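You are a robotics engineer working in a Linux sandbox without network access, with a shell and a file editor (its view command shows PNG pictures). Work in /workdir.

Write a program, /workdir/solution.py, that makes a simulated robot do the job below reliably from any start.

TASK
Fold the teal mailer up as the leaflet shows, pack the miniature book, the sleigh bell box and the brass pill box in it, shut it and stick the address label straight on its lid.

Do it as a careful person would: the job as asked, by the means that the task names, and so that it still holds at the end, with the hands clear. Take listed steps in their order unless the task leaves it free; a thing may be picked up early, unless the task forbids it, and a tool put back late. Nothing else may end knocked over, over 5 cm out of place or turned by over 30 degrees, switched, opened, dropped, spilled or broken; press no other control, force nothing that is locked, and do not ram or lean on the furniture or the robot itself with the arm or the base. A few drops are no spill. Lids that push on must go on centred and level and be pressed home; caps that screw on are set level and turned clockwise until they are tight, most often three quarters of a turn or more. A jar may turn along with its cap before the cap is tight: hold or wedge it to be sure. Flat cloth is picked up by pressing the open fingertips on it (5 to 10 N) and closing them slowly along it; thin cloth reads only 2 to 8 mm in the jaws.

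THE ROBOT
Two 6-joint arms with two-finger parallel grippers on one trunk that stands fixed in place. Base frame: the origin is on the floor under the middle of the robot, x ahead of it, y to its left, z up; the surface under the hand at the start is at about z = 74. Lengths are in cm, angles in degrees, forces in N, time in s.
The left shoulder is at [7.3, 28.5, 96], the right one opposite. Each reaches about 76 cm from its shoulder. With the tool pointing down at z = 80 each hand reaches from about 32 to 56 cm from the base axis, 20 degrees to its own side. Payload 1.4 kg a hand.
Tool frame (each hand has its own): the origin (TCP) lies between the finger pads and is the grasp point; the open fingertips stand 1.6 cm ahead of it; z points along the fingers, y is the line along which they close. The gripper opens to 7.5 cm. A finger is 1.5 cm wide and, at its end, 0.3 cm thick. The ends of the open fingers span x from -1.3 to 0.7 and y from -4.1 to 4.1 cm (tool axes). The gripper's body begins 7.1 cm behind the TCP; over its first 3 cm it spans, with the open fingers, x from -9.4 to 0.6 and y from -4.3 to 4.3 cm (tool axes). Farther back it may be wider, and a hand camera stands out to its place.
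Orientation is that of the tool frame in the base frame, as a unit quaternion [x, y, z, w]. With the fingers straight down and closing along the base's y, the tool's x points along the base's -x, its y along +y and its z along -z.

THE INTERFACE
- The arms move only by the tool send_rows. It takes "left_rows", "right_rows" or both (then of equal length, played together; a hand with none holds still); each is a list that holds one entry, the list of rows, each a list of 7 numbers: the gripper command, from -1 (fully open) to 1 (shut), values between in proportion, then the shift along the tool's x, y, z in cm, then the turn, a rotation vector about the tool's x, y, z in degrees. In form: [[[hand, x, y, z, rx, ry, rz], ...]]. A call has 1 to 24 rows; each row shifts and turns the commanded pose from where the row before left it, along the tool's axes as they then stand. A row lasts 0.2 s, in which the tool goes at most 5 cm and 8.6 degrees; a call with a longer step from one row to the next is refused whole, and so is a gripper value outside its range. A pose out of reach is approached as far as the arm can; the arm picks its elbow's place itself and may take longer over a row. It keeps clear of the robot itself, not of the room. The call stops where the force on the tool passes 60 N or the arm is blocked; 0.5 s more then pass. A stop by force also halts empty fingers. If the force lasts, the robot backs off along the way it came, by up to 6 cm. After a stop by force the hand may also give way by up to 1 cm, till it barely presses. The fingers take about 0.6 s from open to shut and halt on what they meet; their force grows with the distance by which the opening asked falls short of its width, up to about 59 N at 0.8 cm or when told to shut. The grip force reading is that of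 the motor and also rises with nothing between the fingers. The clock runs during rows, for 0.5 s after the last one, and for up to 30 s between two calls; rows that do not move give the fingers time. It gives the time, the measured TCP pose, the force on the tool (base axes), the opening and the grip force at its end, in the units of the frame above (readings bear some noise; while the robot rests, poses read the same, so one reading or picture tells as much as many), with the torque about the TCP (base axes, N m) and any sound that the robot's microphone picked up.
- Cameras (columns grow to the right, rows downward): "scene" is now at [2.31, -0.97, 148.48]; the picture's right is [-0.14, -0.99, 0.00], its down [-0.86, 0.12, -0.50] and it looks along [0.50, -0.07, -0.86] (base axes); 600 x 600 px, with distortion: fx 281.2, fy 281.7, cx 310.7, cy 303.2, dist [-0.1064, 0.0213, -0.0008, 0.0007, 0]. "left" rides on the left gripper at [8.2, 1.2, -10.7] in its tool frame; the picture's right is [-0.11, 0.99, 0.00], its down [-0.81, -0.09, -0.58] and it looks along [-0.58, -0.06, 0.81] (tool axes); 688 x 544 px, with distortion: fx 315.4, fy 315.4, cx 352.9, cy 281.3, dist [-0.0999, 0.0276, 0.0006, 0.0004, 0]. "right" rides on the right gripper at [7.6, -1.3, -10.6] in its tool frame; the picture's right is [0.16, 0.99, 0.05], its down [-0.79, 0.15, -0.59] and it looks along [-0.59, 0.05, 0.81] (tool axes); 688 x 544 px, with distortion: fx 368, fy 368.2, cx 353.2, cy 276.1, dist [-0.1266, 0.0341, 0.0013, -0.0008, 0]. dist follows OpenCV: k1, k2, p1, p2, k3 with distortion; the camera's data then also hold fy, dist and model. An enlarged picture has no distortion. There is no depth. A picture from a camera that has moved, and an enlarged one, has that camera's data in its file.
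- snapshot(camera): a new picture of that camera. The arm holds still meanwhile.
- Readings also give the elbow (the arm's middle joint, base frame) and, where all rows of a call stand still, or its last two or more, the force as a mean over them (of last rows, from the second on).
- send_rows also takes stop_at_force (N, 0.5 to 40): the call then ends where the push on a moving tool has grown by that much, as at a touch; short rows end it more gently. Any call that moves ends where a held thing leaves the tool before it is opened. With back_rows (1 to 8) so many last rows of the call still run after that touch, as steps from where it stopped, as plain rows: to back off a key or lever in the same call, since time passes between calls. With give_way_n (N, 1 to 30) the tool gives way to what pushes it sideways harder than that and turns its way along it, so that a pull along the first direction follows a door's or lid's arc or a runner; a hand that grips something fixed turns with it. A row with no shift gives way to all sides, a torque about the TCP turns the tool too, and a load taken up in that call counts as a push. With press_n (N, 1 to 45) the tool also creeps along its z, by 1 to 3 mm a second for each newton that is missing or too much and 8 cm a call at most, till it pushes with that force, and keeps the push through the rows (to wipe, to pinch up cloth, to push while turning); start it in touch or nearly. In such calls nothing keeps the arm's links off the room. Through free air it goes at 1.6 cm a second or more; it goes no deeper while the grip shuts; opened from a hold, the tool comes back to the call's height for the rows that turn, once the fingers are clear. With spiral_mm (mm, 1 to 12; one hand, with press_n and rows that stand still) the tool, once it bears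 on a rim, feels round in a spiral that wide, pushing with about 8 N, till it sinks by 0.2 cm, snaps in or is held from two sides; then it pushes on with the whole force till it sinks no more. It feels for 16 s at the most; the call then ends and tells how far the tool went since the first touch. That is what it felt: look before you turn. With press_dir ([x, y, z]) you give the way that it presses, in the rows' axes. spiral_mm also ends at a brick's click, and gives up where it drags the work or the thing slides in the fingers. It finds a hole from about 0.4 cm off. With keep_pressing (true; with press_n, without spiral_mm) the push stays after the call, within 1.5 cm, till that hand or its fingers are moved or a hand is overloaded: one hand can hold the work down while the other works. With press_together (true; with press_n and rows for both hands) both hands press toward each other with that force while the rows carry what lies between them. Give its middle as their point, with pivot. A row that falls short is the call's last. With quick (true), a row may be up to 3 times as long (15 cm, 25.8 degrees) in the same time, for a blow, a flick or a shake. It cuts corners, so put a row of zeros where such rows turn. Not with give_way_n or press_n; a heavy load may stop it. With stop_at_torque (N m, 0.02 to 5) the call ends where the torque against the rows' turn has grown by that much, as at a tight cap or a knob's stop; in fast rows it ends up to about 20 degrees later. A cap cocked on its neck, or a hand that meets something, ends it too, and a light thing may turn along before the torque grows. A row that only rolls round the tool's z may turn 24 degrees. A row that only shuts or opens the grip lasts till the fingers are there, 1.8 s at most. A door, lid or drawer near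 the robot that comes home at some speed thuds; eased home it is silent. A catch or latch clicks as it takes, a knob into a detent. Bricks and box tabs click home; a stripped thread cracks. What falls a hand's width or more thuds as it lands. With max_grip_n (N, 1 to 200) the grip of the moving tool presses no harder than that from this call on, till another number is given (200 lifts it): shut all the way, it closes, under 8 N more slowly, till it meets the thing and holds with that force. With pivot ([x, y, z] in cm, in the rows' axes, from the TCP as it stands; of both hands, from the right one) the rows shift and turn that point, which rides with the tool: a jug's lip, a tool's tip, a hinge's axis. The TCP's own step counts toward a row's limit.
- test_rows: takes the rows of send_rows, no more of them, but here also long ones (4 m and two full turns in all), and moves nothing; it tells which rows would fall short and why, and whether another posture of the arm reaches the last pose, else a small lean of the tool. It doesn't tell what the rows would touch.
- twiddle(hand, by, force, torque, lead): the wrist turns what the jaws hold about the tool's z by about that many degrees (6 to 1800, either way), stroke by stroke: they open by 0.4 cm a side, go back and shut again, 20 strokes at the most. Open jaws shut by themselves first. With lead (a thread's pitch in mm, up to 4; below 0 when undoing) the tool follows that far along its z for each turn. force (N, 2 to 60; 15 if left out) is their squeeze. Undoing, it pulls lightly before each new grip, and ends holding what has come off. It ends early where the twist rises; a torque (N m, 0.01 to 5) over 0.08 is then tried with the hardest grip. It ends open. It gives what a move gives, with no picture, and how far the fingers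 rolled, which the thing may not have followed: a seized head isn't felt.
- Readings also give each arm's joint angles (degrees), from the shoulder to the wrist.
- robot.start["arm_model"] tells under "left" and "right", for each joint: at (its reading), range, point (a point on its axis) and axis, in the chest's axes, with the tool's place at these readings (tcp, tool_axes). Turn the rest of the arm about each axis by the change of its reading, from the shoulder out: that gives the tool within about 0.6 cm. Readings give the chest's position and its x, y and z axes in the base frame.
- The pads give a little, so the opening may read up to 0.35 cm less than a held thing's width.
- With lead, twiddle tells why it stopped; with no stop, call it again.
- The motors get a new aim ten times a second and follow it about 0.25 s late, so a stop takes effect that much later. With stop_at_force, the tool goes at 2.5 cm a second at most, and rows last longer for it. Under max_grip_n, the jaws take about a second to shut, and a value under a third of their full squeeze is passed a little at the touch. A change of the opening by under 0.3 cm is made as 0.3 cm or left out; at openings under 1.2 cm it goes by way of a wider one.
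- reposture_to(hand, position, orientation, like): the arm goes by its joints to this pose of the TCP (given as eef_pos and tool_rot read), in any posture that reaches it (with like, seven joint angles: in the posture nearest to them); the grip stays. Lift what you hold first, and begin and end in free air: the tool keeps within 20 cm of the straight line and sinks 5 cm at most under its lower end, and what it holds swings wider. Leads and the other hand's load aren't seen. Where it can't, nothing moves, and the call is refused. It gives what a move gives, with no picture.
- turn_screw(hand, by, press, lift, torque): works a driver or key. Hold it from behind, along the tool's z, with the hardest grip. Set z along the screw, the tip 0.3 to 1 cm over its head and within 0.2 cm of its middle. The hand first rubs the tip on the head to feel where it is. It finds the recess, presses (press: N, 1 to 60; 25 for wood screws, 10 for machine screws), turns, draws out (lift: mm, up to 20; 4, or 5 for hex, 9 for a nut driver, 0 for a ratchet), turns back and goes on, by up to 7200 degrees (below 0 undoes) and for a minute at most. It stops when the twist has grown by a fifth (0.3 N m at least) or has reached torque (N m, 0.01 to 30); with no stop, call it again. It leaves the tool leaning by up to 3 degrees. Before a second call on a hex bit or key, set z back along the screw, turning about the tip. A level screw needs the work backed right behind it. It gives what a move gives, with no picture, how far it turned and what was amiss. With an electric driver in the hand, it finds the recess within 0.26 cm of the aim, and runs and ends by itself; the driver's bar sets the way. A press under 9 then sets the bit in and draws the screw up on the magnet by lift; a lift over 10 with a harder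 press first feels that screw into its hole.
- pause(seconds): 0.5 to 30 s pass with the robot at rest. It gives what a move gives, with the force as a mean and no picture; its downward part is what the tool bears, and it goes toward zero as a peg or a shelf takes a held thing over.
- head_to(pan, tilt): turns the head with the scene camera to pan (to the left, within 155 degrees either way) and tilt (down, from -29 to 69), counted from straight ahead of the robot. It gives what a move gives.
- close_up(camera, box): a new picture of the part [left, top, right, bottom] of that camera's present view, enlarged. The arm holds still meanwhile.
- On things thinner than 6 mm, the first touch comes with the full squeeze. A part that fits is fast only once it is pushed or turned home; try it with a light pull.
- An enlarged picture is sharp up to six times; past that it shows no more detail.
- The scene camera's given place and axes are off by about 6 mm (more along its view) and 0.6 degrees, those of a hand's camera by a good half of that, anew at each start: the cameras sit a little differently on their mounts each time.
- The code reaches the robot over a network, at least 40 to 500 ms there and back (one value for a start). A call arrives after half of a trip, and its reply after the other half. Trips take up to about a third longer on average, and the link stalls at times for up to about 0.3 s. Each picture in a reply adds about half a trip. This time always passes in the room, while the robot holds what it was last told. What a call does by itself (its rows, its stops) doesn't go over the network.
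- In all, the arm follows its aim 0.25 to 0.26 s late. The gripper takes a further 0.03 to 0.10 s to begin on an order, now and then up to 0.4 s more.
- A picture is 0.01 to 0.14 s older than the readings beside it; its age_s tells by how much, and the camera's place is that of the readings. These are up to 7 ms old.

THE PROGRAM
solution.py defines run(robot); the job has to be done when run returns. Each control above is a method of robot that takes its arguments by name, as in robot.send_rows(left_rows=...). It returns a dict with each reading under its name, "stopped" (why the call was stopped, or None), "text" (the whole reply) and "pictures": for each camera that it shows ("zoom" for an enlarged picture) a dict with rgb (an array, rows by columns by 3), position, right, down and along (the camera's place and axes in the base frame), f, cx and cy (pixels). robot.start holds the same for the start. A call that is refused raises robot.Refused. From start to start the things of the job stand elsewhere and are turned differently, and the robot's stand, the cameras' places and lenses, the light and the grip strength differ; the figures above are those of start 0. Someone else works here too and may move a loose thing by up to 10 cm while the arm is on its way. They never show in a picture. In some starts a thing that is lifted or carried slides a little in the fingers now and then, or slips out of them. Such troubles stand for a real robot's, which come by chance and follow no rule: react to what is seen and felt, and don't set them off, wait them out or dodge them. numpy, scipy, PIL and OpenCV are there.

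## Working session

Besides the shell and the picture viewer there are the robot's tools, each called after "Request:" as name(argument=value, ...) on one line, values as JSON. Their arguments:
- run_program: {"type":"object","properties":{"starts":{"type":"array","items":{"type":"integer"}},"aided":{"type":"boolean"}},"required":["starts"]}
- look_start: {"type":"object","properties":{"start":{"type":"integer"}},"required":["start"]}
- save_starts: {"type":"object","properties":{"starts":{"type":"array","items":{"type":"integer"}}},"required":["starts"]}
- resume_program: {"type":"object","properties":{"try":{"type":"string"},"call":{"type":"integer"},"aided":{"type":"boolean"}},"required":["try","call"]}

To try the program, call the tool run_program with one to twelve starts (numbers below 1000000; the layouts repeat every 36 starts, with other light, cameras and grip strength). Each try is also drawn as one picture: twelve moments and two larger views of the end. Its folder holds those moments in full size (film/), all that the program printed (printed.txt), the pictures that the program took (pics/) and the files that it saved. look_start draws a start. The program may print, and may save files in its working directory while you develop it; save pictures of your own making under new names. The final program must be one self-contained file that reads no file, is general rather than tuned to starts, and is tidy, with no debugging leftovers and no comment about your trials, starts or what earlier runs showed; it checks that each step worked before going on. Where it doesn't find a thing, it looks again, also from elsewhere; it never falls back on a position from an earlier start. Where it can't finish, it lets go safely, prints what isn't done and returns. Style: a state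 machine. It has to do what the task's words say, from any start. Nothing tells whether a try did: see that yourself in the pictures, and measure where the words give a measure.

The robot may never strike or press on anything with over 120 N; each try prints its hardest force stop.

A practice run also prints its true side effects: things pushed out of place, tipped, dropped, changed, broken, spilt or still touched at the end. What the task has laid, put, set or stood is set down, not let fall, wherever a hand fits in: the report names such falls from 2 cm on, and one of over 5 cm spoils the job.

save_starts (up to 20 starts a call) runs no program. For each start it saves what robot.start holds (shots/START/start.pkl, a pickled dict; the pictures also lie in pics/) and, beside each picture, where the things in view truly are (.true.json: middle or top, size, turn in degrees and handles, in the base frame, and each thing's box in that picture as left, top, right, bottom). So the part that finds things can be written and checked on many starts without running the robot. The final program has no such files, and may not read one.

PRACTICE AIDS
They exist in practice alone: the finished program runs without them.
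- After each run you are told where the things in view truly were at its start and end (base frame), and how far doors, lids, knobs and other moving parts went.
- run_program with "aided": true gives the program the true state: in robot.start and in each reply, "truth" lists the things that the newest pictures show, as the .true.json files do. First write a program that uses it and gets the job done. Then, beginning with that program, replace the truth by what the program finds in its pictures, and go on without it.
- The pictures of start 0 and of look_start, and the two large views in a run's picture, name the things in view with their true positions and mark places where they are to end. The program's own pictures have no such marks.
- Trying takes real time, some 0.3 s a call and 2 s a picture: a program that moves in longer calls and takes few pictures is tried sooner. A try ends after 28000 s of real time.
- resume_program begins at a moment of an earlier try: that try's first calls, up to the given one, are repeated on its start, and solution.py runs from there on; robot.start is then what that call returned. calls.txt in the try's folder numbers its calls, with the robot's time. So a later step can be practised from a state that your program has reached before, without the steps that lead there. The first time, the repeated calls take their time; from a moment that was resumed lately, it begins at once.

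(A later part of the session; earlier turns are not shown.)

Request:
run_program(starts=[26,137,138,33,7,12,13,25,2,62], aided=true)

```text
start 26: the program ran to its end; ended at 717 s after 421 calls; force stops 0; side effects: none; picture: runs/122_start26/film.png
truly, at the start (base frame, cm): teal mailer middle [35.4, -6.1, 75.0], turned -82.0 degrees; miniature book middle [40.5, -35.1, 76.2], turned -83.0 degrees; teal mailer inside top [35.8, -6.0, 75.2], turned -82.0 degrees; sleigh bell box middle [39.8, -51.0, 76.5], turned 13.0 degrees; brass pill box middle [40.9, -43.8, 76.3], turned -91.0 degrees; address label middle [31.7, 37.3, 82.4], turned -88.0 degrees; teal mailer left front ear middle [24.8, 4.6, 75.0], turned to -0.0 degrees (shut 90.0, open 0.0); teal mailer left outer wall middle [33.5, 6.8, 75.0], turned to -0.0 degrees (shut 90.0, open 0.0); teal mailer front wall middle [26.5, -7.4, 75.0], turned to 0.0 degrees (shut 90.0, open 0.0); teal mailer left wall top middle [33.0, 10.2, 75.0], turned to 0.0 degrees (shut 90.0, open 0.0); teal mailer left inner wall middle [32.5, 13.6, 75.0], turned to 0.0 degrees (shut 90.0, open 0.0); teal mailer left back ear middle [42.4, 7.2, 75.0], turned to 0.0 degrees (shut 90.0, open 0.0); teal mailer back wall middle [44.4, -4.8, 75.0], turned to -0.0 degrees (shut 90.0, open 0.0); teal mailer right front ear middle [28.3, -19.4, 75.0], turned to -0.0 degrees (shut 90.0, open 0.0); teal mailer right inner wall middle [38.3, -25.8, 75.0], turned to 0.0 degrees (shut 90.0, open 0.0); teal mailer right wall top middle [37.8, -22.4, 75.0], turned to 0.0 degrees (shut 90.0, open 0.0)
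truly, at the end (base frame, cm): teal mailer middle [39.8, -1.9, 75.0], turned -93.0 degrees; miniature book middle [40.5, -35.1, 76.2], turned -83.0 degrees; teal mailer inside top [40.2, -1.9, 75.2], turned -93.0 degrees; sleigh bell box middle [39.8, -51.0, 76.5], turned 13.0 degrees; brass pill box middle [40.9, -43.8, 76.3], turned -91.0 degrees; address label middle [31.7, 37.3, 82.4], turned -88.0 degrees; label feeder middle [35.4, 37.4, 78.6], turned -88.0 degrees; order tray middle [40.1, -42.6, 75.5], turned -171.0 degrees; mailing carton back flap middle [56.5, 30.7, 84.7], turned to 4.0 degrees (shut -90.0, open 60.0); mailing carton left flap middle [51.4, 21.3, 84.2], turned to 7.0 degrees (shut -90.0, open 60.0); teal mailer right lid wing middle [45.6, -13.3, 87.2], turned to 2.7 degrees (shut 90.0, open 0.0); teal mailer left inner wall middle [40.9, 18.0, 75.2], turned to 0.3 degrees (shut 90.0, open 0.0); teal mailer right wall top middle [39.3, -11.4, 81.3], turned to 91.1 degrees (shut 90.0, open 0.0)
truly, parts that move: teal mailer left front ear turns from 90 (shut) to 0 (open) degrees: -0 at the start, -3.3 to 170.4 on the way, 93.5 at the end; teal mailer left outer wall turns from 90 (shut) to 0 (open) degrees: -0 at the start, -8.1 to 4.5 on the way, 0.6 at the end; teal mailer front wall turns from 90 (shut) to 0 (open) degrees: 0 at the start, 0 to 136.2 on the way, 86.8 at the end; teal mailer left wall top turns from 90 (shut) to 0 (open) degrees: 0 at the start, 0 to 2.3 on the way, 0.4 at the end; teal mailer left inner wall turns from 90 (shut) to 0 (open) degrees: 0 at the start, 0 to 3.7 on the way, 0.3 at the end; teal mailer left back ear turns from 90 (shut) to 0 (open) degrees: 0 at the start, -3.3 to 153.9 on the way, 86.3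 at the end; teal mailer back wall turns from 90 (shut) to 0 (open) degrees: -0 at the start, -0 to 87.5 on the way, 87.5 at the end; teal mailer right front ear turns from 90 (shut) to 0 (open) degrees: -0 at the start, -3.3 to 164.4 on the way, 89.5 at the end

start 137: the program ran to its end; ended at 1173 s after 1001 calls; force stops 0; side effects: none; picture: runs/122_start137/film.png
truly, at the start (base frame, cm): teal mailer middle [38.4, -2.0, 74.1], turned -72.0 degrees; miniature book middle [54.2, -46.3, 75.4], turned 114.0 degrees; teal mailer inside top [38.8, -1.8, 74.2], turned -72.0 degrees; sleigh bell box middle [51.2, -33.0, 75.5], turned 13.0 degrees; brass pill box middle [51.8, -40.6, 75.4], turned 155.0 degrees; address label middle [38.7, 34.6, 81.4], turned -67.0 degrees; teal mailer left front ear middle [26.2, 6.8, 74.1], turned to -0.0 degrees (shut 90.0, open 0.0); teal mailer left outer wall middle [34.4, 10.4, 74.1], turned to -0.0 degrees (shut 90.0, open 0.0); teal mailer left wall top middle [33.3, 13.7, 74.1], turned to 0.0 degrees (shut 90.0, open 0.0); teal mailer front wall middle [29.9, -4.8, 74.1], turned to 0.0 degrees (shut 90.0, open 0.0); teal mailer left inner wall middle [32.2, 17.0, 74.1], turned to 0.0 degrees (shut 90.0, open 0.0); teal mailer left back ear middle [43.1, 12.3, 74.1], turned to 0.0 degrees (shut 90.0, open 0.0); teal mailer back wall middle [47.1, 0.9, 74.1], turned to -0.0 degrees (shut 90.0, open 0.0); teal mailer right front ear middle [33.8, -16.3, 74.1], turned to -0.0 degrees (shut 90.0, open 0.0); teal mailer right outer wall middle [42.5, -14.3, 74.1], turned to -0.0 degrees (shut 90.0, open 0.0); teal mailer left lid wing middle [52.1, 14.2, 74.1], turned to 0.0 degrees (shut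 90.0, open 0.0)
truly, at the end (base frame, cm): teal mailer middle [40.1, 4.6, 74.1], turned -90.0 degrees; miniature book middle [54.2, -46.3, 75.4], turned 114.0 degrees; teal mailer inside top [40.5, 4.6, 74.2], turned -90.0 degrees; sleigh bell box middle [51.2, -33.0, 75.5], turned 13.0 degrees; brass pill box middle [51.8, -40.6, 75.4], turned 155.0 degrees; address label middle [38.7, 34.6, 81.4], turned -67.0 degrees; label feeder middle [42.2, 36.0, 77.7], turned -67.0 degrees; teal mailer left inner wall middle [40.0, 24.5, 74.1], turned to 0.3 degrees (shut 90.0, open 0.0); order tray middle [52.9, -39.4, 74.6], turned 27.0 degrees; mailing carton back flap middle [59.8, 34.7, 83.7], turned to 4.2 degrees (shut -90.0, open 60.0); mailing carton right flap middle [62.5, 45.0, 83.3], turned to 5.0 degrees (shut -90.0, open 60.0); teal mailer left wall top middle [40.0, 21.1, 74.1], turned to 0.6 degrees (shut 90.0, open 0.0); teal mailer left lid wing middle [48.5, 15.7, 85.9], turned to 0.5 degrees (shut 90.0, open 0.0); teal mailer left front ear middle [36.2, 13.8, 77.5], turned to 97.1 degrees (shut 90.0, open 0.0); teal mailer left outer wall middle [40.0, 17.6, 74.1], turned to 0.1 degrees (shut 90.0, open 0.0); teal mailer left back ear middle [44.0, 13.9, 77.6], turned to 94.7 degrees (shut 90.0, open 0.0)
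truly, parts that move: teal mailer left front ear turns from 90 (shut) to 0 (open) degrees: -0 at the start, -0 to 165.2 on the way, 97.1 at the end; teal mailer left outer wall turns from 90 (shut) to 0 (open) degrees: -0 at the start, -4 to 3.3 on the way, 0.1 at the end; teal mailer left wall top turns from 90 (shut) to 0 (open) degrees: 0 at the start, -0.1 to 1.6 on the way, 0.6 at the end; teal mailer front wall turns from 90 (shut) to 0 (open) degrees: 0 at the start, 0 to 133.2 on the way, 79.4 at the end; teal mailer left inner wall turns from 90 (shut) to 0 (open) degrees: 0 at the start, 0 to 2.3 on the way, 0.3 at the end; teal mailer left back ear turns from 90 (shut) to 0 (open) degrees: 0 at the start, -3 to 158.6 on the way, 94.7 at the end; teal mailer back wall turns from 90 (shut) to 0 (open) degrees: -0 at the start, -0 to 92.4 on the way, 78.1 at the end; teal mailer right front ear turns from 90 (shut) to 0 (open) degrees: -0 at the start, -0 to 170.4 on the way, 88.5 at the end
Trouble trying to roll the right side over: a side wall does not roll over
Trouble trying to roll the right side over: a side wall does not roll over
Trouble trying to roll the right side over: a side wall does not roll over
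Trouble trying to roll the right side over: a side wall does not roll over
Trouble trying to roll the right side over: a side wall does not roll over
Trouble trying to roll the right side over: a side wall does not roll over
Not done: roll the right side over, set the left ears again, make room for the left side, bend the left side up, roll the left side over, make room for packing, pack the pill box, pack the sleigh bell box, pack the book, make room for the lid, fold the right wing, fold the left wing, fold the tuck flap, lower the lid, shut the lid, turn the box to the label, peel the label, lay the label on the lid, press the label down straight

start 138: the program ran to its end; ended at 2068 s after 1398 calls; force stops 0; side effects: none; picture: runs/122_start138/film.png
truly, at the start (base frame, cm): teal mailer middle [46.1, 16.1, 74.9], turned -76.0 degrees; miniature book middle [51.2, -30.6, 76.2], turned -57.0 degrees; teal mailer inside top [46.4, 16.2, 75.1], turned -76.0 degrees; sleigh bell box middle [42.7, -18.9, 76.4], turned -75.0 degrees; brass pill box middle [46.9, -25.6, 76.2], turned 125.0 degrees; address label middle [32.1, 45.2, 82.3], turned -84.0 degrees; label feeder middle [35.8, 45.5, 78.5], turned -84.0 degrees; teal mailer left inner wall middle [41.2, 35.4, 74.9], turned to 0.0 degrees (shut 90.0, open 0.0); teal mailer left wall top middle [42.0, 32.0, 74.9], turned to 0.0 degrees (shut 90.0, open 0.0); teal mailer left front ear middle [34.5, 25.6, 74.9], turned to -0.0 degrees (shut 90.0, open 0.0); teal mailer left outer wall middle [42.9, 28.7, 74.9], turned to -0.0 degrees (shut 90.0, open 0.0); mailing carton front flap middle [59.1, 50.0, 84.5], turned to 6.0 degrees (shut -90.0, open 60.0); order tray middle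 [46.4, -25.3, 75.4], turned 30.0 degrees; teal mailer left back ear middle [51.8, 30.0, 74.9], turned to 0.0 degrees (shut 90.0, open 0.0); mailing carton right flap middle [63.6, 40.3, 84.1], turned to 5.0 degrees (shut -90.0, open 60.0); teal mailer front wall middle [37.3, 13.9, 74.9], turned to 0.0 degrees (shut 90.0, open 0.0)
truly, at the end (base frame, cm): teal mailer middle [42.9, 14.4, 74.9], turned -89.0 degrees; miniature book middle [51.2, -30.6, 76.2], turned -57.0 degrees; teal mailer inside top [43.3, 14.4, 75.1], turned -89.0 degrees; sleigh bell box middle [42.7, -18.9, 76.4], turned -75.0 degrees; brass pill box middle [46.9, -25.6, 76.2], turned 125.0 degrees; address label middle [32.1, 45.2, 82.3], turned -84.0 degrees; label feeder middle [35.8, 45.5, 78.5], turned -84.0 degrees; teal mailer left inner wall middle [42.7, 34.3, 75.1], turned to 0.2 degrees (shut 90.0, open 0.0); teal mailer left lid wing middle [49.0, 25.5, 87.0], turned to 0.9 degrees (shut 90.0, open 0.0); teal mailer left wall top middle [42.7, 30.9, 75.0], turned to 0.3 degrees (shut 90.0, open 0.0); teal mailer left front ear middle [39.5, 24.2, 77.9], turned to 83.1 degrees (shut 90.0, open 0.0); mailing carton front flap middle [59.1, 50.0, 84.5], turned to 6.0 degrees (shut -90.0, open 60.0); teal mailer left outer wall middle [42.8, 27.4, 75.0], turned to 0.6 degrees (shut 90.0, open 0.0); teal mailer left back ear middle [46.1, 24.1, 78.0], turned to 84.9 degrees (shut 90.0, open 0.0); order tray middle [46.4, -25.3, 75.4], turned 30.0 degrees; teal mailer tuck flap middle [49.5, 14.4, 95.5], turned to 0.3 degrees (shut 90.0, open 0.0)
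truly, parts that move: teal mailer left inner wall turns from 90 (shut) to 0 (open) degrees: 0 at the start, 0 to 3.8 on the way, 0.2 at the end; teal mailer left wall top turns from 90 (shut) to 0 (open) degrees: 0 at the start, 0 to 2.6 on the way, 0.3 at the end; teal mailer left front ear turns from 90 (shut) to 0 (open) degrees: -0 at the start, -11.7 to 167 on the way, 83.1 at the end; teal mailer left outer wall turns from 90 (shut) to 0 (open) degrees: -0 at the start, -5 to 4.2 on the way, 0.6 at the end; mailing carton front flap turns from -90 (shut) to 60 (open) degrees: 6 at the start, 6 to 6 on the way, 6 at the end; teal mailer left back ear turns from 90 (shut) to 0 (open) degrees: 0 at the start, -1.5 to 164.1 on the way, 84.9 at the end; mailing carton right flap turns from -90 (shut) to 60 (open) degrees: 5 at the start, 5 to 5 on the way, 5 at the end; teal mailer front wall turns from 90 (shut) to 0 (open) degrees: 0 at the start, 0 to 140.5 on the way, 90.2 at the end
Not done: roll the right side over, set the left ears again, make room for the left side, bend the left side up, roll the left side over, make room for packing, pack the pill box, pack the sleigh bell box, pack the book, make room for the lid, fold the right wing, fold the left wing, fold the tuck flap, lower the lid, shut the lid, turn the box to the label, peel the label, lay the label on the lid, press the label down straight

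start 33: the program ran to its end; ended at 833 s after 551 calls; force stops 0; side effects: none; picture: runs/122_start33/film.png
truly, at the start (base frame, cm): teal mailer middle [37.6, -5.7, 74.5], turned -124.0 degrees; miniature book middle [31.3, -48.6, 75.8], turned -178.0 degrees; teal mailer inside top [37.9, -6.0, 74.7], turned -124.0 degrees; sleigh bell box middle [31.9, -33.2, 76.0], turned 90.0 degrees; brass pill box middle [31.8, -40.6, 75.9], turned -5.0 degrees; address label middle [40.1, 33.0, 81.9], turned -78.0 degrees; teal mailer front wall middle [30.1, -0.7, 74.5], turned to 0.0 degrees (shut 90.0, open 0.0); teal mailer right front ear middle [23.4, -10.8, 74.5], turned to -0.0 degrees (shut 90.0, open 0.0); order tray middle [32.7, -40.6, 75.0], turned -1.0 degrees; teal mailer right inner wall middle [26.5, -22.3, 74.5], turned to 0.0 degrees (shut 90.0, open 0.0); teal mailer left front ear middle [36.9, 9.3, 74.5], turned to -0.0 degrees (shut 90.0, open 0.0); teal mailer right outer wall middle [30.4, -16.5, 74.5], turned to -0.0 degrees (shut 90.0, open 0.0); teal mailer right wall top middle [28.4, -19.4, 74.5], turned to 0.0 degrees (shut 90.0, open 0.0); teal mailer right back ear middle [38.3, -20.8, 74.5], turned to 0.0 degrees (shut 90.0, open 0.0); teal mailer left outer wall middle [44.8, 5.1, 74.5], turned to -0.0 degrees (shut 90.0, open 0.0); teal mailer back wall middle [45.1, -10.8, 74.5], turned to -0.0 degrees (shut 90.0, open 0.0)
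truly, at the end (base frame, cm): teal mailer middle [40.0, 1.8, 74.5], turned -97.0 degrees; miniature book middle [31.3, -48.6, 75.8], turned -178.0 degrees; teal mailer inside top [40.4, 1.8, 74.7], turned -97.0 degrees; sleigh bell box middle [31.9, -33.2, 76.0], turned 90.0 degrees; brass pill box middle [31.8, -40.6, 75.9], turned -5.0 degrees; address label middle [40.1, 33.0, 81.9], turned -78.0 degrees; order tray middle [32.7, -40.6, 75.0], turned -1.0 degrees; label feeder middle [43.7, 33.8, 78.1], turned -78.0 degrees; teal mailer left inner wall middle [42.5, 21.6, 74.7], turned to 0.3 degrees (shut 90.0, open 0.0); teal mailer left wall top middle [42.1, 18.2, 74.6], turned to 0.5 degrees (shut 90.0, open 0.0); teal mailer right lid wing middle [44.9, -9.9, 86.6], turned to -1.6 degrees (shut 90.0, open 0.0); teal mailer left lid wing middle [47.7, 12.0, 86.6], turned to 0.1 degrees (shut 90.0, open 0.0); teal mailer left front ear middle [37.8, 11.4, 77.6], turned to 95.3 degrees (shut 90.0, open 0.0)
truly, parts that move: teal mailer front wall turns from 90 (shut) to 0 (open) degrees: 0 at the start, 0 to 135.6 on the way, 89.2 at the end; teal mailer right front ear turns from 90 (shut) to 0 (open) degrees: -0 at the start, -2.3 to 168.6 on the way, 89.5 at the end; teal mailer right inner wall turns from 90 (shut) to 0 (open) degrees: 0 at the start, 0 to 104.6 on the way, 97.5 at the end; teal mailer left front ear turns from 90 (shut) to 0 (open) degrees: -0 at the start, -2.3 to 171.9 on the way, 95.3 at the end; teal mailer right outer wall turns from 90 (shut) to 0 (open) degrees: -0 at the start, -0.8 to 90.8 on the way, 89.6 at the end; teal mailer right wall top turns from 90 (shut) to 0 (open) degrees: 0 at the start, 0 to 97.7 on the way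, 81.8 at the end; teal mailer right back ear turns from 90 (shut) to 0 (open) degrees: 0 at the start, -1.3 to 157.7 on the way, 89.5 at the end; teal mailer left outer wall turns from 90 (shut) to 0 (open) degrees: -0 at the start, -5 to 3.6 on the way, 0.5 at the end
Trouble trying to roll the right side over: a side wall does not roll over

start 7: the program ran to its end; ended at 843 s after 435 calls; force stops 0; side effects: none; picture: runs/122_start7/film.png
truly, at the start (base frame, cm): teal mailer middle [28.2, -2.6, 73.2], turned -85.0 degrees; miniature book middle [37.7, -40.1, 74.4], turned -6.0 degrees; teal mailer inside top [28.6, -2.5, 73.3], turned -85.0 degrees; sleigh bell box middle [51.1, -35.2, 74.7], turned -110.0 degrees; brass pill box middle [44.8, -34.2, 74.5], turned 94.0 degrees; address label middle [25.7, 36.3, 80.5], turned -50.0 degrees; mailing carton right flap middle [46.3, 38.8, 82.3], turned to 5.0 degrees (shut -90.0, open 60.0); label feeder middle [28.6, 38.7, 76.8], turned -50.0 degrees; mailing carton front flap middle [55.9, 43.7, 82.8], turned to 6.0 degrees (shut -90.0, open 60.0); mailing carton back flap middle [53.5, 31.0, 82.8], turned to 4.0 degrees (shut -90.0, open 60.0); mailing carton middle [54.7, 37.3, 76.1], turned 169.0 degrees; mailing carton left flap middle [63.1, 35.7, 82.3], turned to 7.0 degrees (shut -90.0, open 60.0); teal mailer left inner wall middle [26.4, 17.3, 73.2], turned to 0.0 degrees (shut 90.0, open 0.0); order tray middle [44.9, -37.0, 73.7], turned -82.0 degrees; teal mailer left wall top middle [26.7, 13.9, 73.2], turned to 0.0 degrees (shut 90.0, open 0.0); teal mailer left back ear middle [36.0, 10.3, 73.2], turned to 0.0 degrees (shut 90.0, open 0.0)
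truly, at the end (base frame, cm): teal mailer middle [39.2, 0.0, 73.2], turned -90.0 degrees; miniature book middle [37.7, -40.1, 74.4], turned -6.0 degrees; teal mailer inside top [39.6, 0.0, 73.3], turned -90.0 degrees; sleigh bell box middle [51.1, -35.2, 74.7], turned -110.0 degrees; brass pill box middle [44.8, -34.2, 74.5], turned 94.0 degrees; address label middle [25.7, 36.3, 80.5], turned -50.0 degrees; label feeder middle [28.6, 38.7, 76.8], turned -50.0 degrees; mailing carton right flap middle [46.3, 38.8, 82.3], turned to 5.0 degrees (shut -90.0, open 60.0); mailing carton front flap middle [55.9, 43.7, 82.8], turned to 6.0 degrees (shut -90.0, open 60.0); order tray middle [44.9, -37.0, 73.7], turned -82.0 degrees; mailing carton back flap middle [53.5, 31.0, 82.8], turned to 4.0 degrees (shut -90.0, open 60.0); mailing carton middle [54.7, 37.3, 76.1], turned 169.0 degrees; teal mailer left inner wall middle [39.4, 19.9, 73.3], turned to 0.2 degrees (shut 90.0, open 0.0); mailing carton left flap middle [63.1, 35.7, 82.3], turned to 7.0 degrees (shut -90.0, open 60.0); teal mailer left lid wing middle [45.2, 11.0, 85.3], turned to -1.3 degrees (shut 90.0, open 0.0); teal mailer right lid wing middle [44.9, -11.1, 85.3], turned to 2.8 degrees (shut 90.0, open 0.0)
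truly, parts that move: mailing carton right flap turns from -90 (shut) to 60 (open) degrees: 5 at the start, 5 to 5 on the way, 5 at the end; mailing carton front flap turns from -90 (shut) to 60 (open) degrees: 6 at the start, 6 to 6 on the way, 6 at the end; mailing carton back flap turns from -90 (shut) to 60 (open) degrees: 4 at the start, 4 to 4 on the way, 4 at the end; mailing carton left flap turns from -90 (shut) to 60 (open) degrees: 7 at the start, 7 to 7 on the way, 7 at the end; teal mailer left inner wall turns from 90 (shut) to 0 (open) degrees: 0 at the start, 0 to 3.6 on the way, 0.2 at the end; teal mailer left wall top turns from 90 (shut) to 0 (open) degrees: 0 at the start, 0 to 2.3 on the way, 0.4 at the end; teal mailer left back ear turns from 90 (shut) to 0 (open) degrees: 0 at the start, -3.7 to 161.2 on the way, 95.6 at the end; teal mailer right inner wall turns from 90 (shut) to 0 (open) degrees: 0 at the start, 0 to 117.5 on the way, 91.1 at the end

start 12: the program ran to its end; ended at 800 s after 465 calls; force stops 0; side effects: none; picture: runs/122_start12/film.png
truly, at the start (base frame, cm): teal mailer middle [45.2, -8.8, 73.9], turned -98.0 degrees; miniature book middle [43.6, -44.8, 75.2], turned 108.0 degrees; teal mailer inside top [45.6, -8.9, 74.1], turned -98.0 degrees; sleigh bell box middle [57.1, -44.1, 75.3], turned -65.0 degrees; brass pill box middle [50.8, -44.3, 75.2], turned 73.0 degrees; address label middle [53.9, 27.0, 81.3], turned -119.0 degrees; teal mailer left front ear middle [38.2, 4.5, 73.9], turned to -0.0 degrees (shut 90.0, open 0.0); teal mailer front wall middle [36.3, -7.5, 73.9], turned to 0.0 degrees (shut 90.0, open 0.0); teal mailer left outer wall middle [47.1, 4.0, 73.9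], turned to -0.0 degrees (shut 90.0, open 0.0); teal mailer left wall top middle [47.7, 7.5, 73.9], turned to 0.0 degrees (shut 90.0, open 0.0); teal mailer right front ear middle [34.6, -19.5, 73.9], turned to -0.0 degrees (shut 90.0, open 0.0); teal mailer left inner wall middle [48.2, 10.9, 73.9], turned to 0.0 degrees (shut 90.0, open 0.0); teal mailer right outer wall middle [43.3, -21.7, 73.9], turned to -0.0 degrees (shut 90.0, open 0.0); teal mailer left back ear middle [55.8, 1.9, 73.9], turned to 0.0 degrees (shut 90.0, open 0.0); teal mailer back wall middle [54.2, -10.1, 73.9], turned to -0.0 degrees (shut 90.0, open 0.0); order tray middle [50.8, -45.1, 74.3], turned -87.0 degrees
truly, at the end (base frame, cm): teal mailer middle [42.7, -2.6, 73.9], turned -88.0 degrees; miniature book middle [43.6, -44.8, 75.2], turned 108.0 degrees; teal mailer inside top [43.1, -2.6, 74.1], turned -88.0 degrees; sleigh bell box middle [57.1, -44.1, 75.3], turned -65.0 degrees; brass pill box middle [50.8, -44.3, 75.2], turned 73.0 degrees; address label middle [53.9, 27.0, 81.3], turned -119.0 degrees; order tray middle [50.8, -45.1, 74.3], turned -87.0 degrees; teal mailer right lid wing middle [48.7, -13.4, 86.0], turned to 8.3 degrees (shut 90.0, open 0.0); teal mailer left inner wall middle [42.1, 17.3, 74.1], turned to 0.3 degrees (shut 90.0, open 0.0); teal mailer right wall top middle [43.0, -12.1, 80.2], turned to 89.0 degrees (shut 90.0, open 0.0)
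truly, parts that move: teal mailer left front ear turns from 90 (shut) to 0 (open) degrees: -0 at the start, -2 to 162.2 on the way, 84.2 at the end; teal mailer front wall turns from 90 (shut) to 0 (open) degrees: 0 at the start, 0 to 135.3 on the way, 89.5 at the end; teal mailer left outer wall turns from 90 (shut) to 0 (open) degrees: -0 at the start, -6.8 to 5.4 on the way, 0.7 at the end; teal mailer left wall top turns from 90 (shut) to 0 (open) degrees: 0 at the start, -2.3 to 1.2 on the way, 0.5 at the end; teal mailer right front ear turns from 90 (shut) to 0 (open) degrees: -0 at the start, -2 to 161.2 on the way, 89.9 at the end; teal mailer left inner wall turns from 90 (shut) to 0 (open) degrees: 0 at the start, -1.9 to 0.3 on the way, 0.3 at the end; teal mailer right outer wall turns from 90 (shut) to 0 (open) degrees: -0 at the start, -0 to 90.6 on the way, 89.6 at the end; teal mailer left back ear turns from 90 (shut) to 0 (open) degrees: 0 at the start, -1.1 to 168.3 on the way, 81.2 at the end

start 13: the program ran to its end; ended at 677 s after 425 calls; force stops 0; side effects: none; picture: runs/122_start13/film.png
truly, at the start (base frame, cm): teal mailer middle [36.5, 8.8, 73.3], turned -85.0 degrees; miniature book middle [36.8, -25.8, 74.6], turned 109.0 degrees; teal mailer inside top [36.9, 8.8, 73.5], turned -85.0 degrees; sleigh bell box middle [44.4, -36.8, 74.8], turned -153.0 degrees; brass pill box middle [42.9, -31.0, 74.6], turned 117.0 degrees; address label middle [25.7, 47.9, 80.7], turned -94.0 degrees; teal mailer front wall middle [27.5, 8.0, 73.3], turned to 0.0 degrees (shut 90.0, open 0.0); teal mailer back wall middle [45.5, 9.6, 73.3], turned to -0.0 degrees (shut 90.0, open 0.0); teal mailer left front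 ear middle [26.5, 20.1, 73.3], turned to -0.0 degrees (shut 90.0, open 0.0); teal mailer right front ear middle [28.7, -4.1, 73.3], turned to -0.0 degrees (shut 90.0, open 0.0); teal mailer left outer wall middle [35.3, 21.7, 73.3], turned to -0.0 degrees (shut 90.0, open 0.0); teal mailer right outer wall middle [37.7, -4.1, 73.3], turned to -0.0 degrees (shut 90.0, open 0.0); teal mailer right inner wall middle [38.3, -11.0, 73.3], turned to 0.0 degrees (shut 90.0, open 0.0); teal mailer right wall top middle [38.0, -7.6, 73.3], turned to 0.0 degrees (shut 90.0, open 0.0); teal mailer left wall top middle [35.0, 25.2, 73.3], turned to 0.0 degrees (shut 90.0, open 0.0); teal mailer left back ear middle [44.3, 21.7, 73.3], turned to 0.0 degrees (shut 90.0, open 0.0)
truly, at the end (base frame, cm): teal mailer middle [39.6, 10.6, 73.3], turned -91.0 degrees; miniature book middle [36.8, -25.8, 74.6], turned 109.0 degrees; teal mailer inside top [40.0, 10.6, 73.5], turned -91.0 degrees; sleigh bell box middle [44.4, -36.8, 74.8], turned -153.0 degrees; brass pill box middle [42.9, -31.0, 74.6], turned 117.0 degrees; address label middle [25.7, 47.9, 80.7], turned -94.0 degrees; label feeder middle [29.3, 47.7, 76.9], turned -94.0 degrees; mailing carton left flap middle [47.1, 44.7, 82.5], turned to 7.0 degrees (shut -90.0, open 60.0); mailing carton back flap middle [52.9, 53.6, 83.0], turned to 4.0 degrees (shut -90.0, open 60.0); order tray middle [41.4, -31.4, 73.8], turned -156.0 degrees; teal mailer left inner wall middle [39.8, 30.5, 73.5], turned to 0.4 degrees (shut 90.0, open 0.0); teal mailer left lid wing middle [46.2, 21.5, 85.4], turned to 0.1 degrees (shut 90.0, open 0.0); mailing carton front flap middle [57.4, 41.5, 83.0], turned to 6.0 degrees (shut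 -90.0, open 60.0); teal mailer left wall top middle [39.8, 27.1, 73.4], turned to 0.6 degrees (shut 90.0, open 0.0); teal mailer left front ear middle [36.3, 19.8, 76.5], turned to 97.5 degrees (shut 90.0, open 0.0); mailing carton middle [55.2, 47.6, 76.3], turned 20.0 degrees
truly, parts that move: teal mailer front wall turns from 90 (shut) to 0 (open) degrees: 0 at the start, 0 to 136.4 on the way, 87.4 at the end; teal mailer back wall turns from 90 (shut) to 0 (open) degrees: -0 at the start, -0 to 87.9 on the way, 87.5 at the end; teal mailer left front ear turns from 90 (shut) to 0 (open) degrees: -0 at the start, -3.6 to 165.9 on the way, 97.5 at the end; teal mailer right front ear turns from 90 (shut) to 0 (open) degrees: -0 at the start, -3.6 to 158.4 on the way, 89.5 at the end; teal mailer left outer wall turns from 90 (shut) to 0 (open) degrees: -0 at the start, -2 to 3.7 on the way, 0.5 at the end; teal mailer right outer wall turns from 90 (shut) to 0 (open) degrees: -0 at the start, -0.9 to 90.7 on the way, 89.6 at the end; teal mailer right inner wall turns from 90 (shut) to 0 (open) degrees: 0 at the start, 0 to 106.9 on the way, 97.1 at the end; teal mailer right wall top turns from 90 (shut) to 0 (open) degrees: 0 at the start, 0 to 98 on the way, 82.1 at the end

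start 25: the program ran to its end; ended at 830 s after 462 calls; force stops 0; side effects: none; picture: runs/122_start25/film.png
truly, at the start (base frame, cm): teal mailer middle [30.0, 2.3, 73.3], turned -87.0 degrees; miniature book middle [40.6, -25.5, 74.6], turned 84.0 degrees; teal mailer inside top [30.4, 2.3, 73.5], turned -87.0 degrees; sleigh bell box middle [42.9, -41.4, 74.7], turned -164.0 degrees; brass pill box middle [39.9, -33.8, 74.6], turned 57.0 degrees; address label middle [25.4, 41.8, 80.7], turned -66.0 degrees; teal mailer front wall middle [21.0, 1.9, 73.3], turned to 0.0 degrees (shut 90.0, open 0.0); teal mailer left outer wall middle [29.3, 15.3, 73.3], turned to -0.0 degrees (shut 90.0, open 0.0); teal mailer left front ear middle [20.5, 14.0, 73.3], turned to -0.0 degrees (shut 90.0, open 0.0); teal mailer back wall middle [39.1, 2.8, 73.3], turned to -0.0 degrees (shut 90.0, open 0.0); teal mailer left wall top middle [29.2, 18.8, 73.3], turned to 0.0 degrees (shut 90.0, open 0.0); teal mailer left back ear middle [38.3, 14.9, 73.3], turned to 0.0 degrees (shut 90.0, open 0.0); teal mailer right front ear middle [21.7, -10.2, 73.3], turned to -0.0 degrees (shut 90.0, open 0.0); teal mailer right outer wall middle [30.7, -10.7, 73.3], turned to -0.0 degrees (shut 90.0, open 0.0); teal mailer left inner wall middle [29.0, 22.2, 73.3], turned to 0.0 degrees (shut 90.0, open 0.0); teal mailer right inner wall middle [31.0, -17.6, 73.3], turned to 0.0 degrees (shut 90.0, open 0.0)
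truly, at the end (base frame, cm): teal mailer middle [39.1, 6.9, 73.3], turned -86.0 degrees; miniature book middle [40.6, -25.5, 74.6], turned 84.0 degrees; teal mailer inside top [39.5, 6.9, 73.5], turned -86.0 degrees; sleigh bell box middle [42.9, -41.4, 74.7], turned -164.0 degrees; brass pill box middle [39.9, -33.8, 74.6], turned 57.0 degrees; address label middle [25.4, 41.8, 80.7], turned -66.0 degrees; label feeder middle [28.8, 43.3, 76.9], turned -66.0 degrees; mailing carton right flap middle [45.8, 35.1, 82.5], turned to -0.2 degrees (shut -90.0, open 60.0); mailing carton front flap middle [52.8, 42.9, 82.9], turned to 6.1 degrees (shut -90.0, open 60.0); order tray middle [41.4, -33.1, 73.8], turned -166.0 degrees; teal mailer left inner wall middle [37.8, 26.8, 73.5], turned to 0.4 degrees (shut 90.0, open 0.0); teal mailer left lid wing middle [44.9, 18.3, 85.4], turned to -0.7 degrees (shut 90.0, open 0.0); mailing carton back flap middle [55.0, 30.1, 82.9], turned to 4.0 degrees (shut -90.0, open 60.0); teal mailer left wall top middle [38.0, 23.4, 73.4], turned to 0.6 degrees (shut 90.0, open 0.0); mailing carton middle [53.9, 36.4, 76.3], turned -170.0 degrees; teal mailer left front ear middle [35.1, 16.1, 76.4], turned to 91.2 degrees (shut 90.0, open 0.0)
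truly, parts that move: teal mailer front wall turns from 90 (shut) to 0 (open) degrees: 0 at the start, 0 to 135.6 on the way, 88.3 at the end; teal mailer left outer wall turns from 90 (shut) to 0 (open) degrees: -0 at the start, -1.4 to 3.9 on the way, 0.4 at the end; teal mailer left front ear turns from 90 (shut) to 0 (open) degrees: -0 at the start, -2.5 to 167.6 on the way, 91.2 at the end; teal mailer back wall turns from 90 (shut) to 0 (open) degrees: -0 at the start, -0.1 to 87.5 on the way, 87.5 at the end; teal mailer left wall top turns from 90 (shut) to 0 (open) degrees: 0 at the start, 0 to 1.4 on the way, 0.6 at the end; teal mailer left back ear turns from 90 (shut) to 0 (open) degrees: 0 at the start, -1.6 to 156.9 on the way, 91.3 at the end; teal mailer right front ear turns from 90 (shut) to 0 (open) degrees: -0 at the start, -2.5 to 161.5 on the way, 89.5 at the end; teal mailer right outer wall turns from 90 (shut) to 0 (open) degrees: -0 at the start, -0.5 to 90.9 on the way, 89.5 at the end

start 2: the program ran to its end; ended at 719 s after 436 calls; force stops 0; side effects: none; picture: runs/122_start2/film.png
truly, at the start (base frame, cm): teal mailer middle [29.7, -0.2, 73.2], turned -109.0 degrees; miniature book middle [26.6, -33.2, 74.5], turned 117.0 degrees; teal mailer inside top [30.1, -0.3, 73.4], turned -109.0 degrees; sleigh bell box middle [34.2, -44.3, 74.7], turned 20.0 degrees; brass pill box middle [31.0, -38.3, 74.5], turned 173.0 degrees; address label middle [25.1, 30.8, 80.6], turned -85.0 degrees; mailing carton left flap middle [45.9, 33.9, 82.4], turned to 7.0 degrees (shut -90.0, open 60.0); mailing carton back flap middle [52.7, 42.2, 82.9], turned to 4.0 degrees (shut -90.0, open 60.0); order tray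 middle [30.2, -38.5, 73.7], turned -162.0 degrees; label feeder middle [28.8, 31.1, 76.8], turned -85.0 degrees; mailing carton front flap middle [55.7, 29.6, 82.9], turned to 6.0 degrees (shut -90.0, open 60.0); mailing carton middle [54.2, 35.9, 76.2], turned 13.0 degrees; mailing carton right flap middle [62.5, 37.9, 82.4], turned to 5.0 degrees (shut -90.0, open 60.0); teal mailer right inner wall middle [23.3, -19.0, 73.2], turned to 0.0 degrees (shut 90.0, open 0.0); teal mailer right back ear middle [34.3, -14.5, 73.2], turned to 0.0 degrees (shut 90.0, open 0.0); teal mailer right wall top middle [24.4, -15.8, 73.2], turned to 0.0 degrees (shut 90.0, open 0.0)
truly, at the end (base frame, cm): teal mailer middle [39.8, -3.0, 73.2], turned -90.0 degrees; miniature book middle [26.6, -33.2, 74.5], turned 117.0 degrees; teal mailer inside top [40.2, -3.0, 73.4], turned -90.0 degrees; sleigh bell box middle [34.2, -44.3, 74.7], turned 20.0 degrees; brass pill box middle [31.0, -38.3, 74.5], turned 173.0 degrees; address label middle [25.1, 30.8, 80.6], turned -85.0 degrees; order tray middle [30.2, -38.5, 73.7], turned -162.0 degrees; mailing carton left flap middle [45.9, 33.9, 82.4], turned to 7.0 degrees (shut -90.0, open 60.0); label feeder middle [28.8, 31.1, 76.8], turned -85.0 degrees; mailing carton back flap middle [52.7, 42.2, 82.9], turned to 4.0 degrees (shut -90.0, open 60.0); mailing carton front flap middle [55.7, 29.6, 82.9], turned to 6.0 degrees (shut -90.0, open 60.0); teal mailer right lid wing middle [46.1, -14.1, 85.4], turned to 4.1 degrees (shut 90.0, open 0.0); mailing carton middle [54.2, 35.9, 76.2], turned 13.0 degrees; mailing carton right flap middle [62.5, 37.9, 82.4], turned to 5.0 degrees (shut -90.0, open 60.0); teal mailer right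 wall top middle [39.8, -12.6, 79.6], turned to 89.8 degrees (shut 90.0, open 0.0); teal mailer right front ear middle [36.4, -12.5, 76.3], turned to 89.5 degrees (shut 90.0, open 0.0)
truly, parts that move: mailing carton left flap turns from -90 (shut) to 60 (open) degrees: 7 at the start, 7 to 7 on the way, 7 at the end; mailing carton back flap turns from -90 (shut) to 60 (open) degrees: 4 at the start, 4 to 4 on the way, 4 at the end; mailing carton front flap turns from -90 (shut) to 60 (open) degrees: 6 at the start, 6 to 6 on the way, 6 at the end; mailing carton right flap turns from -90 (shut) to 60 (open) degrees: 5 at the start, 5 to 5 on the way, 5 at the end; teal mailer right inner wall turns from 90 (shut) to 0 (open) degrees: 0 at the start, 0 to 109.9 on the way, 89.5 at the end; teal mailer right back ear turns from 90 (shut) to 0 (open) degrees: 0 at the start, -2.7 to 158.1 on the way, 89.5 at the end; teal mailer right wall top turns from 90 (shut) to 0 (open) degrees: 0 at the start, 0 to 93.1 on the way, 89.8 at the end; teal mailer left inner wall turns from 90 (shut) to 0 (open) degrees: 0 at the start, 0 to 2 on the way, 0.2 at the end

start 62: the program ran to its end; ended at 712 s after 440 calls; force stops 0; side effects: none; picture: runs/122_start62/film.png
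truly, at the start (base frame, cm): teal mailer middle [35.4, -6.1, 75.0], turned -82.0 degrees; miniature book middle [40.5, -35.1, 76.2], turned -83.0 degrees; teal mailer inside top [35.8, -6.0, 75.2], turned -82.0 degrees; sleigh bell box middle [39.8, -51.0, 76.5], turned 13.0 degrees; brass pill box middle [40.9, -43.8, 76.3], turned -91.0 degrees; address label middle [31.8, 37.3, 82.4], turned -88.0 degrees; teal mailer front wall middle [26.5, -7.4, 75.0], turned to 0.0 degrees (shut 90.0, open 0.0); teal mailer left front ear middle [24.8, 4.6, 75.0], turned to -0.0 degrees (shut 90.0, open 0.0); teal mailer left outer wall middle [33.5, 6.8, 75.0], turned to -0.0 degrees (shut 90.0, open 0.0); teal mailer left wall top middle [33.0, 10.2, 75.0], turned to 0.0 degrees (shut 90.0, open 0.0); teal mailer right inner wall middle [38.3, -25.8, 75.0], turned to 0.0 degrees (shut 90.0, open 0.0); teal mailer left inner wall middle [32.5, 13.6, 75.0], turned to 0.0 degrees (shut 90.0, open 0.0); order tray middle [40.1, -42.6, 75.5], turned -171.0 degrees; teal mailer right wall top middle [37.8, -22.4, 75.0], turned to 0.0 degrees (shut 90.0, open 0.0); teal mailer left back ear middle [42.4, 7.2, 75.0], turned to 0.0 degrees (shut 90.0, open 0.0); teal mailer back wall middle [44.4, -4.8, 75.0], turned to -0.0 degrees (shut 90.0, open 0.0)
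truly, at the end (base frame, cm): teal mailer middle [39.9, -2.2, 75.0], turned -90.0 degrees; miniature book middle [40.5, -35.1, 76.2], turned -83.0 degrees; teal mailer inside top [40.3, -2.3, 75.2], turned -90.0 degrees; sleigh bell box middle [39.8, -51.0, 76.5], turned 13.0 degrees; brass pill box middle [40.9, -43.8, 76.3], turned -91.0 degrees; address label middle [31.8, 37.3, 82.4], turned -88.0 degrees; label feeder middle [35.4, 37.4, 78.6], turned -88.0 degrees; order tray middle [40.1, -42.6, 75.5], turned -171.0 degrees; mailing carton back flap middle [56.5, 30.7, 84.7], turned to 4.0 degrees (shut -90.0, open 60.0); mailing carton left flap middle [51.4, 21.3, 84.2], turned to 7.0 degrees (shut -90.0, open 60.0); teal mailer right lid wing middle [46.3, -13.3, 87.2], turned to 4.2 degrees (shut 90.0, open 0.0); teal mailer left inner wall middle [40.0, 17.7, 75.2], turned to 0.2 degrees (shut 90.0, open 0.0); teal mailer right wall top middle [39.9, -11.8, 81.4], turned to 90.0 degrees (shut 90.0, open 0.0); teal mailer right front ear middle [36.5, -11.7, 78.2], turned to 89.5 degrees (shut 90.0, open 0.0); teal mailer right outer wall middle [39.9, -12.1, 78.2], turned to 89.5 degrees (shut 90.0, open 0.0); teal mailer right inner wall middle [39.9, -11.4, 78.3], turned to 89.4 degrees (shut 90.0, open 0.0)
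truly, parts that move: teal mailer front wall turns from 90 (shut) to 0 (open) degrees: 0 at the start, 0 to 136 on the way, 87.3 at the end; teal mailer left front ear turns from 90 (shut) to 0 (open) degrees: -0 at the start, -3 to 160.7 on the way, 85.5 at the end; teal mailer left outer wall turns from 90 (shut) to 0 (open) degrees: -0 at the start, -2.2 to 3.6 on the way, 0.4 at the end; teal mailer left wall top turns from 90 (shut) to 0 (open) degrees: 0 at the start, 0 to 1 on the way, 0.4 at the end; teal mailer right inner wall turns from 90 (shut) to 0 (open) degrees: 0 at the start, 0 to 107.6 on the way, 89.4 at the end; teal mailer left inner wall turns from 90 (shut) to 0 (open) degrees: 0 at the start, 0 to 1.3 on the way, 0.2 at the end; teal mailer right wall top turns from 90 (shut) to 0 (open) degrees: 0 at the start, -0.1 to 98.5 on the way, 90 at the end; teal mailer left back ear turns from 90 (shut) to 0 (open) degrees: 0 at the start, -3.2 to 153.8 on the way, 81.5 at the end
```

```bash
cd /workdir; grep -n "STATE\|TROUBLE" runs/122_start137/log.txt | cut -c1-60 | sed -n 6,40p | tr '\n' ';'; echo; grep -A32 -m1 "STATE roll the right" runs/122_start137/log.txt | sed 's/  */ /g' | cut -c1-230
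```

```text
58:[102] STATE lift the lid's wing ;78:[131] STATE crease the front wall ;91:[161] STATE raise the front wall ;101:[184] STATE make room for the back wall ;104:[186] STATE raise the back wall ;121:[224] STATE fold the right ears in ;134:[253] STATE fold the left ears in ;147:[282] STATE make room for the right side ;150:[284] STATE bend the right side up ;157:[304] STATE roll the right side over ;203:[407] TROUBLE ['first_side:1731', '_fine_roll:2332', 'ro;205:[412] STATE fold the left ears in ;221:[446] STATE make room for the right side ;224:[448] STATE bend the right side up ;226:[450] STATE roll the right side over 1;255:[535] TROUBLE ['first_side:1731', '_fine_roll:2332', 'ro;256:[541] STATE fold the left ears in ;260:[546] STATE make room for the right side ;265:[556] STATE bend the right side up ;267:[558] STATE roll the right side over 2;302:[654] TROUBLE ['first_side:1731', '_fine_roll:2332', 'ro;303:[660] STATE fold the left ears in ;307:[665] STATE make room for the right side ;312:[675] STATE bend the right side up ;314:[677] STATE roll the right side over 3;347:[770] TROUBLE ['first_side:1731', '_fine_roll:2332', 'ro;348:[776] STATE fold the left ears in ;352:[781] STATE make room for the right side ;357:[791] STATE bend the right side up ;359:[793] STATE roll the right side over 3;390:[882] TROUBLE ['first_side:1731', '_fine_roll:2332', 'ro;391:[888] STATE fold the left ears in ;395:[893] STATE make room for the right side ;400:[903] STATE bend the right side up ;402:[905] STATE roll the right side over 3;
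[304] STATE roll the right side over 
[305] LOOK [41.3 -1. ] -92.5 FEl=98 BEl=91 FEr=101 BEr=87 509/535 | true Or=39 Wr=3 @40.9,-1.5,-92
[306] LOOK [41.3 -1. ] -92.5 front=72 back=69 513/535 back:2/5 | true Or=39 Wr=3 @40.9,-1.5,-92
[311] pressed 17 0.0 front=82 back=78 FEl=98 FEr=100 @40.8,-1.4,-95 | [-7.8 0.1 5.6] [ 0.5 -0.1 -16.2] 3.65
[314] tipshift [0.1 0.01 0.26] [ 0.05 -0.05 -0.03]
[314] LOOK [41.2 -0.9] -95.0 front=82 back=79 587/667 | true front=82 back=78 FEl=98 FEr=100 @40.8,-1.4,-95
[317] pressed 26 0.0 front=86 back=84 FEl=100 BEl=98 @40.8,-1.3,-96 | [-7.7 -0.5 4.8] [ 0.3 0.6 -25.4] 2.73
[320] tipshift [0.19 0.01 0.12] [ 0.06 -0.06 -0.04]
[320] LOOK [41.2 -0.8] -96.0 front=85 back=85 513/625 back:22/45 | true front=86 back=84 FEl=100 BEl=98 @40.8,-1.3,-96
[325] fine0 front=86 back=84 FEl=101 BEl=98 Or=39 @40.8,-1.3,-96 | [18.7 -0.5 4.8] [ 1.4 -0.9 1.9] 0.0 | [-7.5 -0.6 4.9] [ -0. 0.6 -25.5] 2.75
[329] fine1 front=86 FEl=101 BEl=99 Or=49 @40.8,-1.3,-96 | [17.2 -0.2 7.4] [-0.1 -0. 0.1] 0.0 | [-7.5 -0.6 5. ] [ -0.1 0.6 -25.7] 2.75
[333] fine2 FEl=101 BEl=99 Or=61 FEr=100 Wr=3 @40.8,-1.3,-96 | [14.9 -0.3 9.2] [-0.6 0. -0.6] 0.0 | [-7.5 -0.6 5. ] [ 0.1 0.6 -25.7] 2.75
[337] fine3 FEl=101 BEl=99 Or=75 Tr=3 FEr=100 Wr=3 @40.8,-1.3,-96 | [12.2 -0.3 10.3] [-0.8 -0.2 0. ] 0.0 | [-7.5 -0.6 5. ] [ 0.3 0.6 -25.7] 2.75
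[341] fine4 FEl=102 BEl=99 Tr=3 FEr=100 Wr=3 @40.8,-1.3,-96 | [ 9.5 -0.3 10.5] [-0.8 -0.4 0.1] 0.0 | [-7.5 -0.6 5. ] [ 0.3 0.6 -25.7] 2.75
[345] fine5 FEl=102 BEl=100 Tr=24 Ir=13 FEr=100 Wr=3 @40.8,-1.3,-96 | [ 7.3 -0.3 9.8] [-2.8 0.5 -1.6] 0.0 | [-7.5 -0.6 5. ] [ 0.4 0.6 -25.7] 2.75
[349] fine0 FEl=130 BEl=122 Tr=22 Ir=10 FEr=100 Wr=-8 @40.9,1.2,-96 | [ 9.5 -0.3 7.8] [-1.8 1.4 -4.5] 7.48 | [-7.8 -0.7 4.3] [ 0.7 0.5 -25. ] 2.58
[353] fine0 FEl=130 BEl=122 Tr=32 Ir=13 FEr=100 Wr=-7 @40.9,1.2,-96 | [ 9. -0.1 6.9] [ 0.5 1.1 -5.2] 7.51 | [-7.9 -0.8 4.3] [ 0.6 0.5 -25. ] 2.55
[357] fine1 FEl=130 BEl=122 Tr=34 Ir=9 FEr=100 Wr=-7 @40.9,1.2,-96 | [ 9.6 -0.1 6. ] [-0.1 1.5 -7.2] 7.51 | [-7.9 -0.8 4.3] [ 0.4 0.5 -25.1] 2.55
[361] fine2 FEl=131 BEl=123 Tr=17 FEr=100 Wr=-9 @40.9,1.3,-96 | [ 8.5 -0.4 6.2] [-2.8 0.7 -5.4] 3.45 | [-7.8 -0.8 4.3] [ 1. 0.5 -25. ] 2.58
[363] rolling FEl=131 BEl=123 Tr=17 FEr=100 Wr=-9 @40.9,1.3,-96 | [ 8.5 -0.4 6.2] [-2.8 0.7 -5.4] 3.45
[364] LOOK [41.3 1.9] -96.2 Or=90 137/333 Or:0/2 | true FEl=131 BEl=123 Tr=17 FEr=100 Wr=-9 @40.9,1.3,-96
[366] LOOK [41.3 1.8] -96.2 Or=90 136/332 Or:0/2 | true FEl=131 BEl=123 Tr=17 FEr=100 Wr=-9 @40.9,1.3,-96
[367] LOOK [41.2 0.7] -96.3 front=92 back=92 FEl=71 BEl=79 Or=89 Tr=19 Ir=12 FEr=78 BEr=26 235/352 Or:0/1 | true FEl=131 BEl=123 Tr=17 FEr=100 Wr=-9 @40.9,1.3,-96
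[368] followed | [ 8.9 -0.4 6.2] [-4.6 1.7 -7.3] 3.45 | [-6.2 -0.1 4.1] [ 1.2 -0.5 -24.9] 2.58
[369] LOOK [41.5 2.8] -97.8 Or=91 261/312 Or:0/3 | true FEl=134 BEl=133 Tr=18 FEr=100 Wr=-4 @41.1,2.3,-98
[370] followed | [ 8.8 -0.5 6.1] [-4. 1.5 -6.4] 3.45 | [-5.1 -2.4 0.4] [ 2.4 -0.7 -18.4] 2.55
[371] LOOK [41.7 4.8] -99.4 Or=90 187/264 Or:0/2 | true front=80 FEl=160 BEl=120 Tr=23 FEr=100 Wr=-4 @41.3,4.4,-99
[372] TEXT ['the left forearm leant on something, up to 6 N']
[372] followed | [10.4 0.3 6.2] [-10.2 2.7 -11.9] 3.42 | [-2.9 -2.2 0.4] [ 5.9 0. -21. ] 2.55
[373] TEXT ['the left forearm leant on something, up to 5 N']
[376] fine0 front=79 FEl=160 BEl=119 Tr=55 FEr=100 BEr=112 Wr=-4 @41.4,4.5,-99 | [10.2 1. 6.2] [ -9. 1.9 -13. ] 3.1 | [-3. -2.2 0.4] [ 5.6 -0.3 -20.9] 2.55
[380] fine1 front=79 FEl=159 BEl=119 Tr=69 FEr=100 BEr=112 Wr=-4 @41.4,4.5,-99 | [10.1 1.4 6.4] [ -8.7 1.9 -13. ] 3.07 | [-3. -2.2 0.4] [ 5.6 -0.3 -20.9] 2.55
[381] TEXT ['the left forearm leant on something, up to 9 N']
```

```bash
cd /workdir && cd runs/122_start137 && ls p34[3-9]* | grep jpg | tr '\n' ' ' && python3 ../../mont.py 3 500 p343_s.jpg p344_l.jpg p345_r.jpg p347_s.jpg p348_l.jpg p349_r.jpg; cat ../../mont.py
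```

```text
p343_s.jpg p344_l.jpg p345_r.jpg p347_s.jpg p348_l.jpg p349_r.jpg import cv2,numpy as np,sys
def mont(ims,cols,out='pics/m.png',h=None):
    ims=[cv2.imread(i) if isinstance(i,str) else i for i in ims]
    if h: ims=[cv2.resize(i,(int(i.shape[1]*h/i.shape[0]),h),interpolation=cv2.INTER_AREA) for i in ims]
    H=max(i.shape[0] for i in ims);W=max(i.shape[1] for i in ims)
    rows=(len(ims)+cols-1)//cols
    M=np.zeros((rows*H,cols*W,3),np.uint8)
    for k,i in enumerate(ims): M[k//cols*H:k//cols*H+i.shape[0],k%cols*W:k%cols*W+i.shape[1]]=i
    cv2.imwrite(out,M)
if __name__=='__main__':
    mont(sys.argv[3:],int(sys.argv[1]),h=int(sys.argv[2]))
```

```bash
cd /workdir && R=runs/122_start137 && python3 mont.py 3 500 $R/p343_s.jpg $R/p344_l.jpg $R/p345_r.jpg $R/p347_s.jpg $R/p348_l.jpg $R/p349_r.jpg
```

```text
(no output)
```

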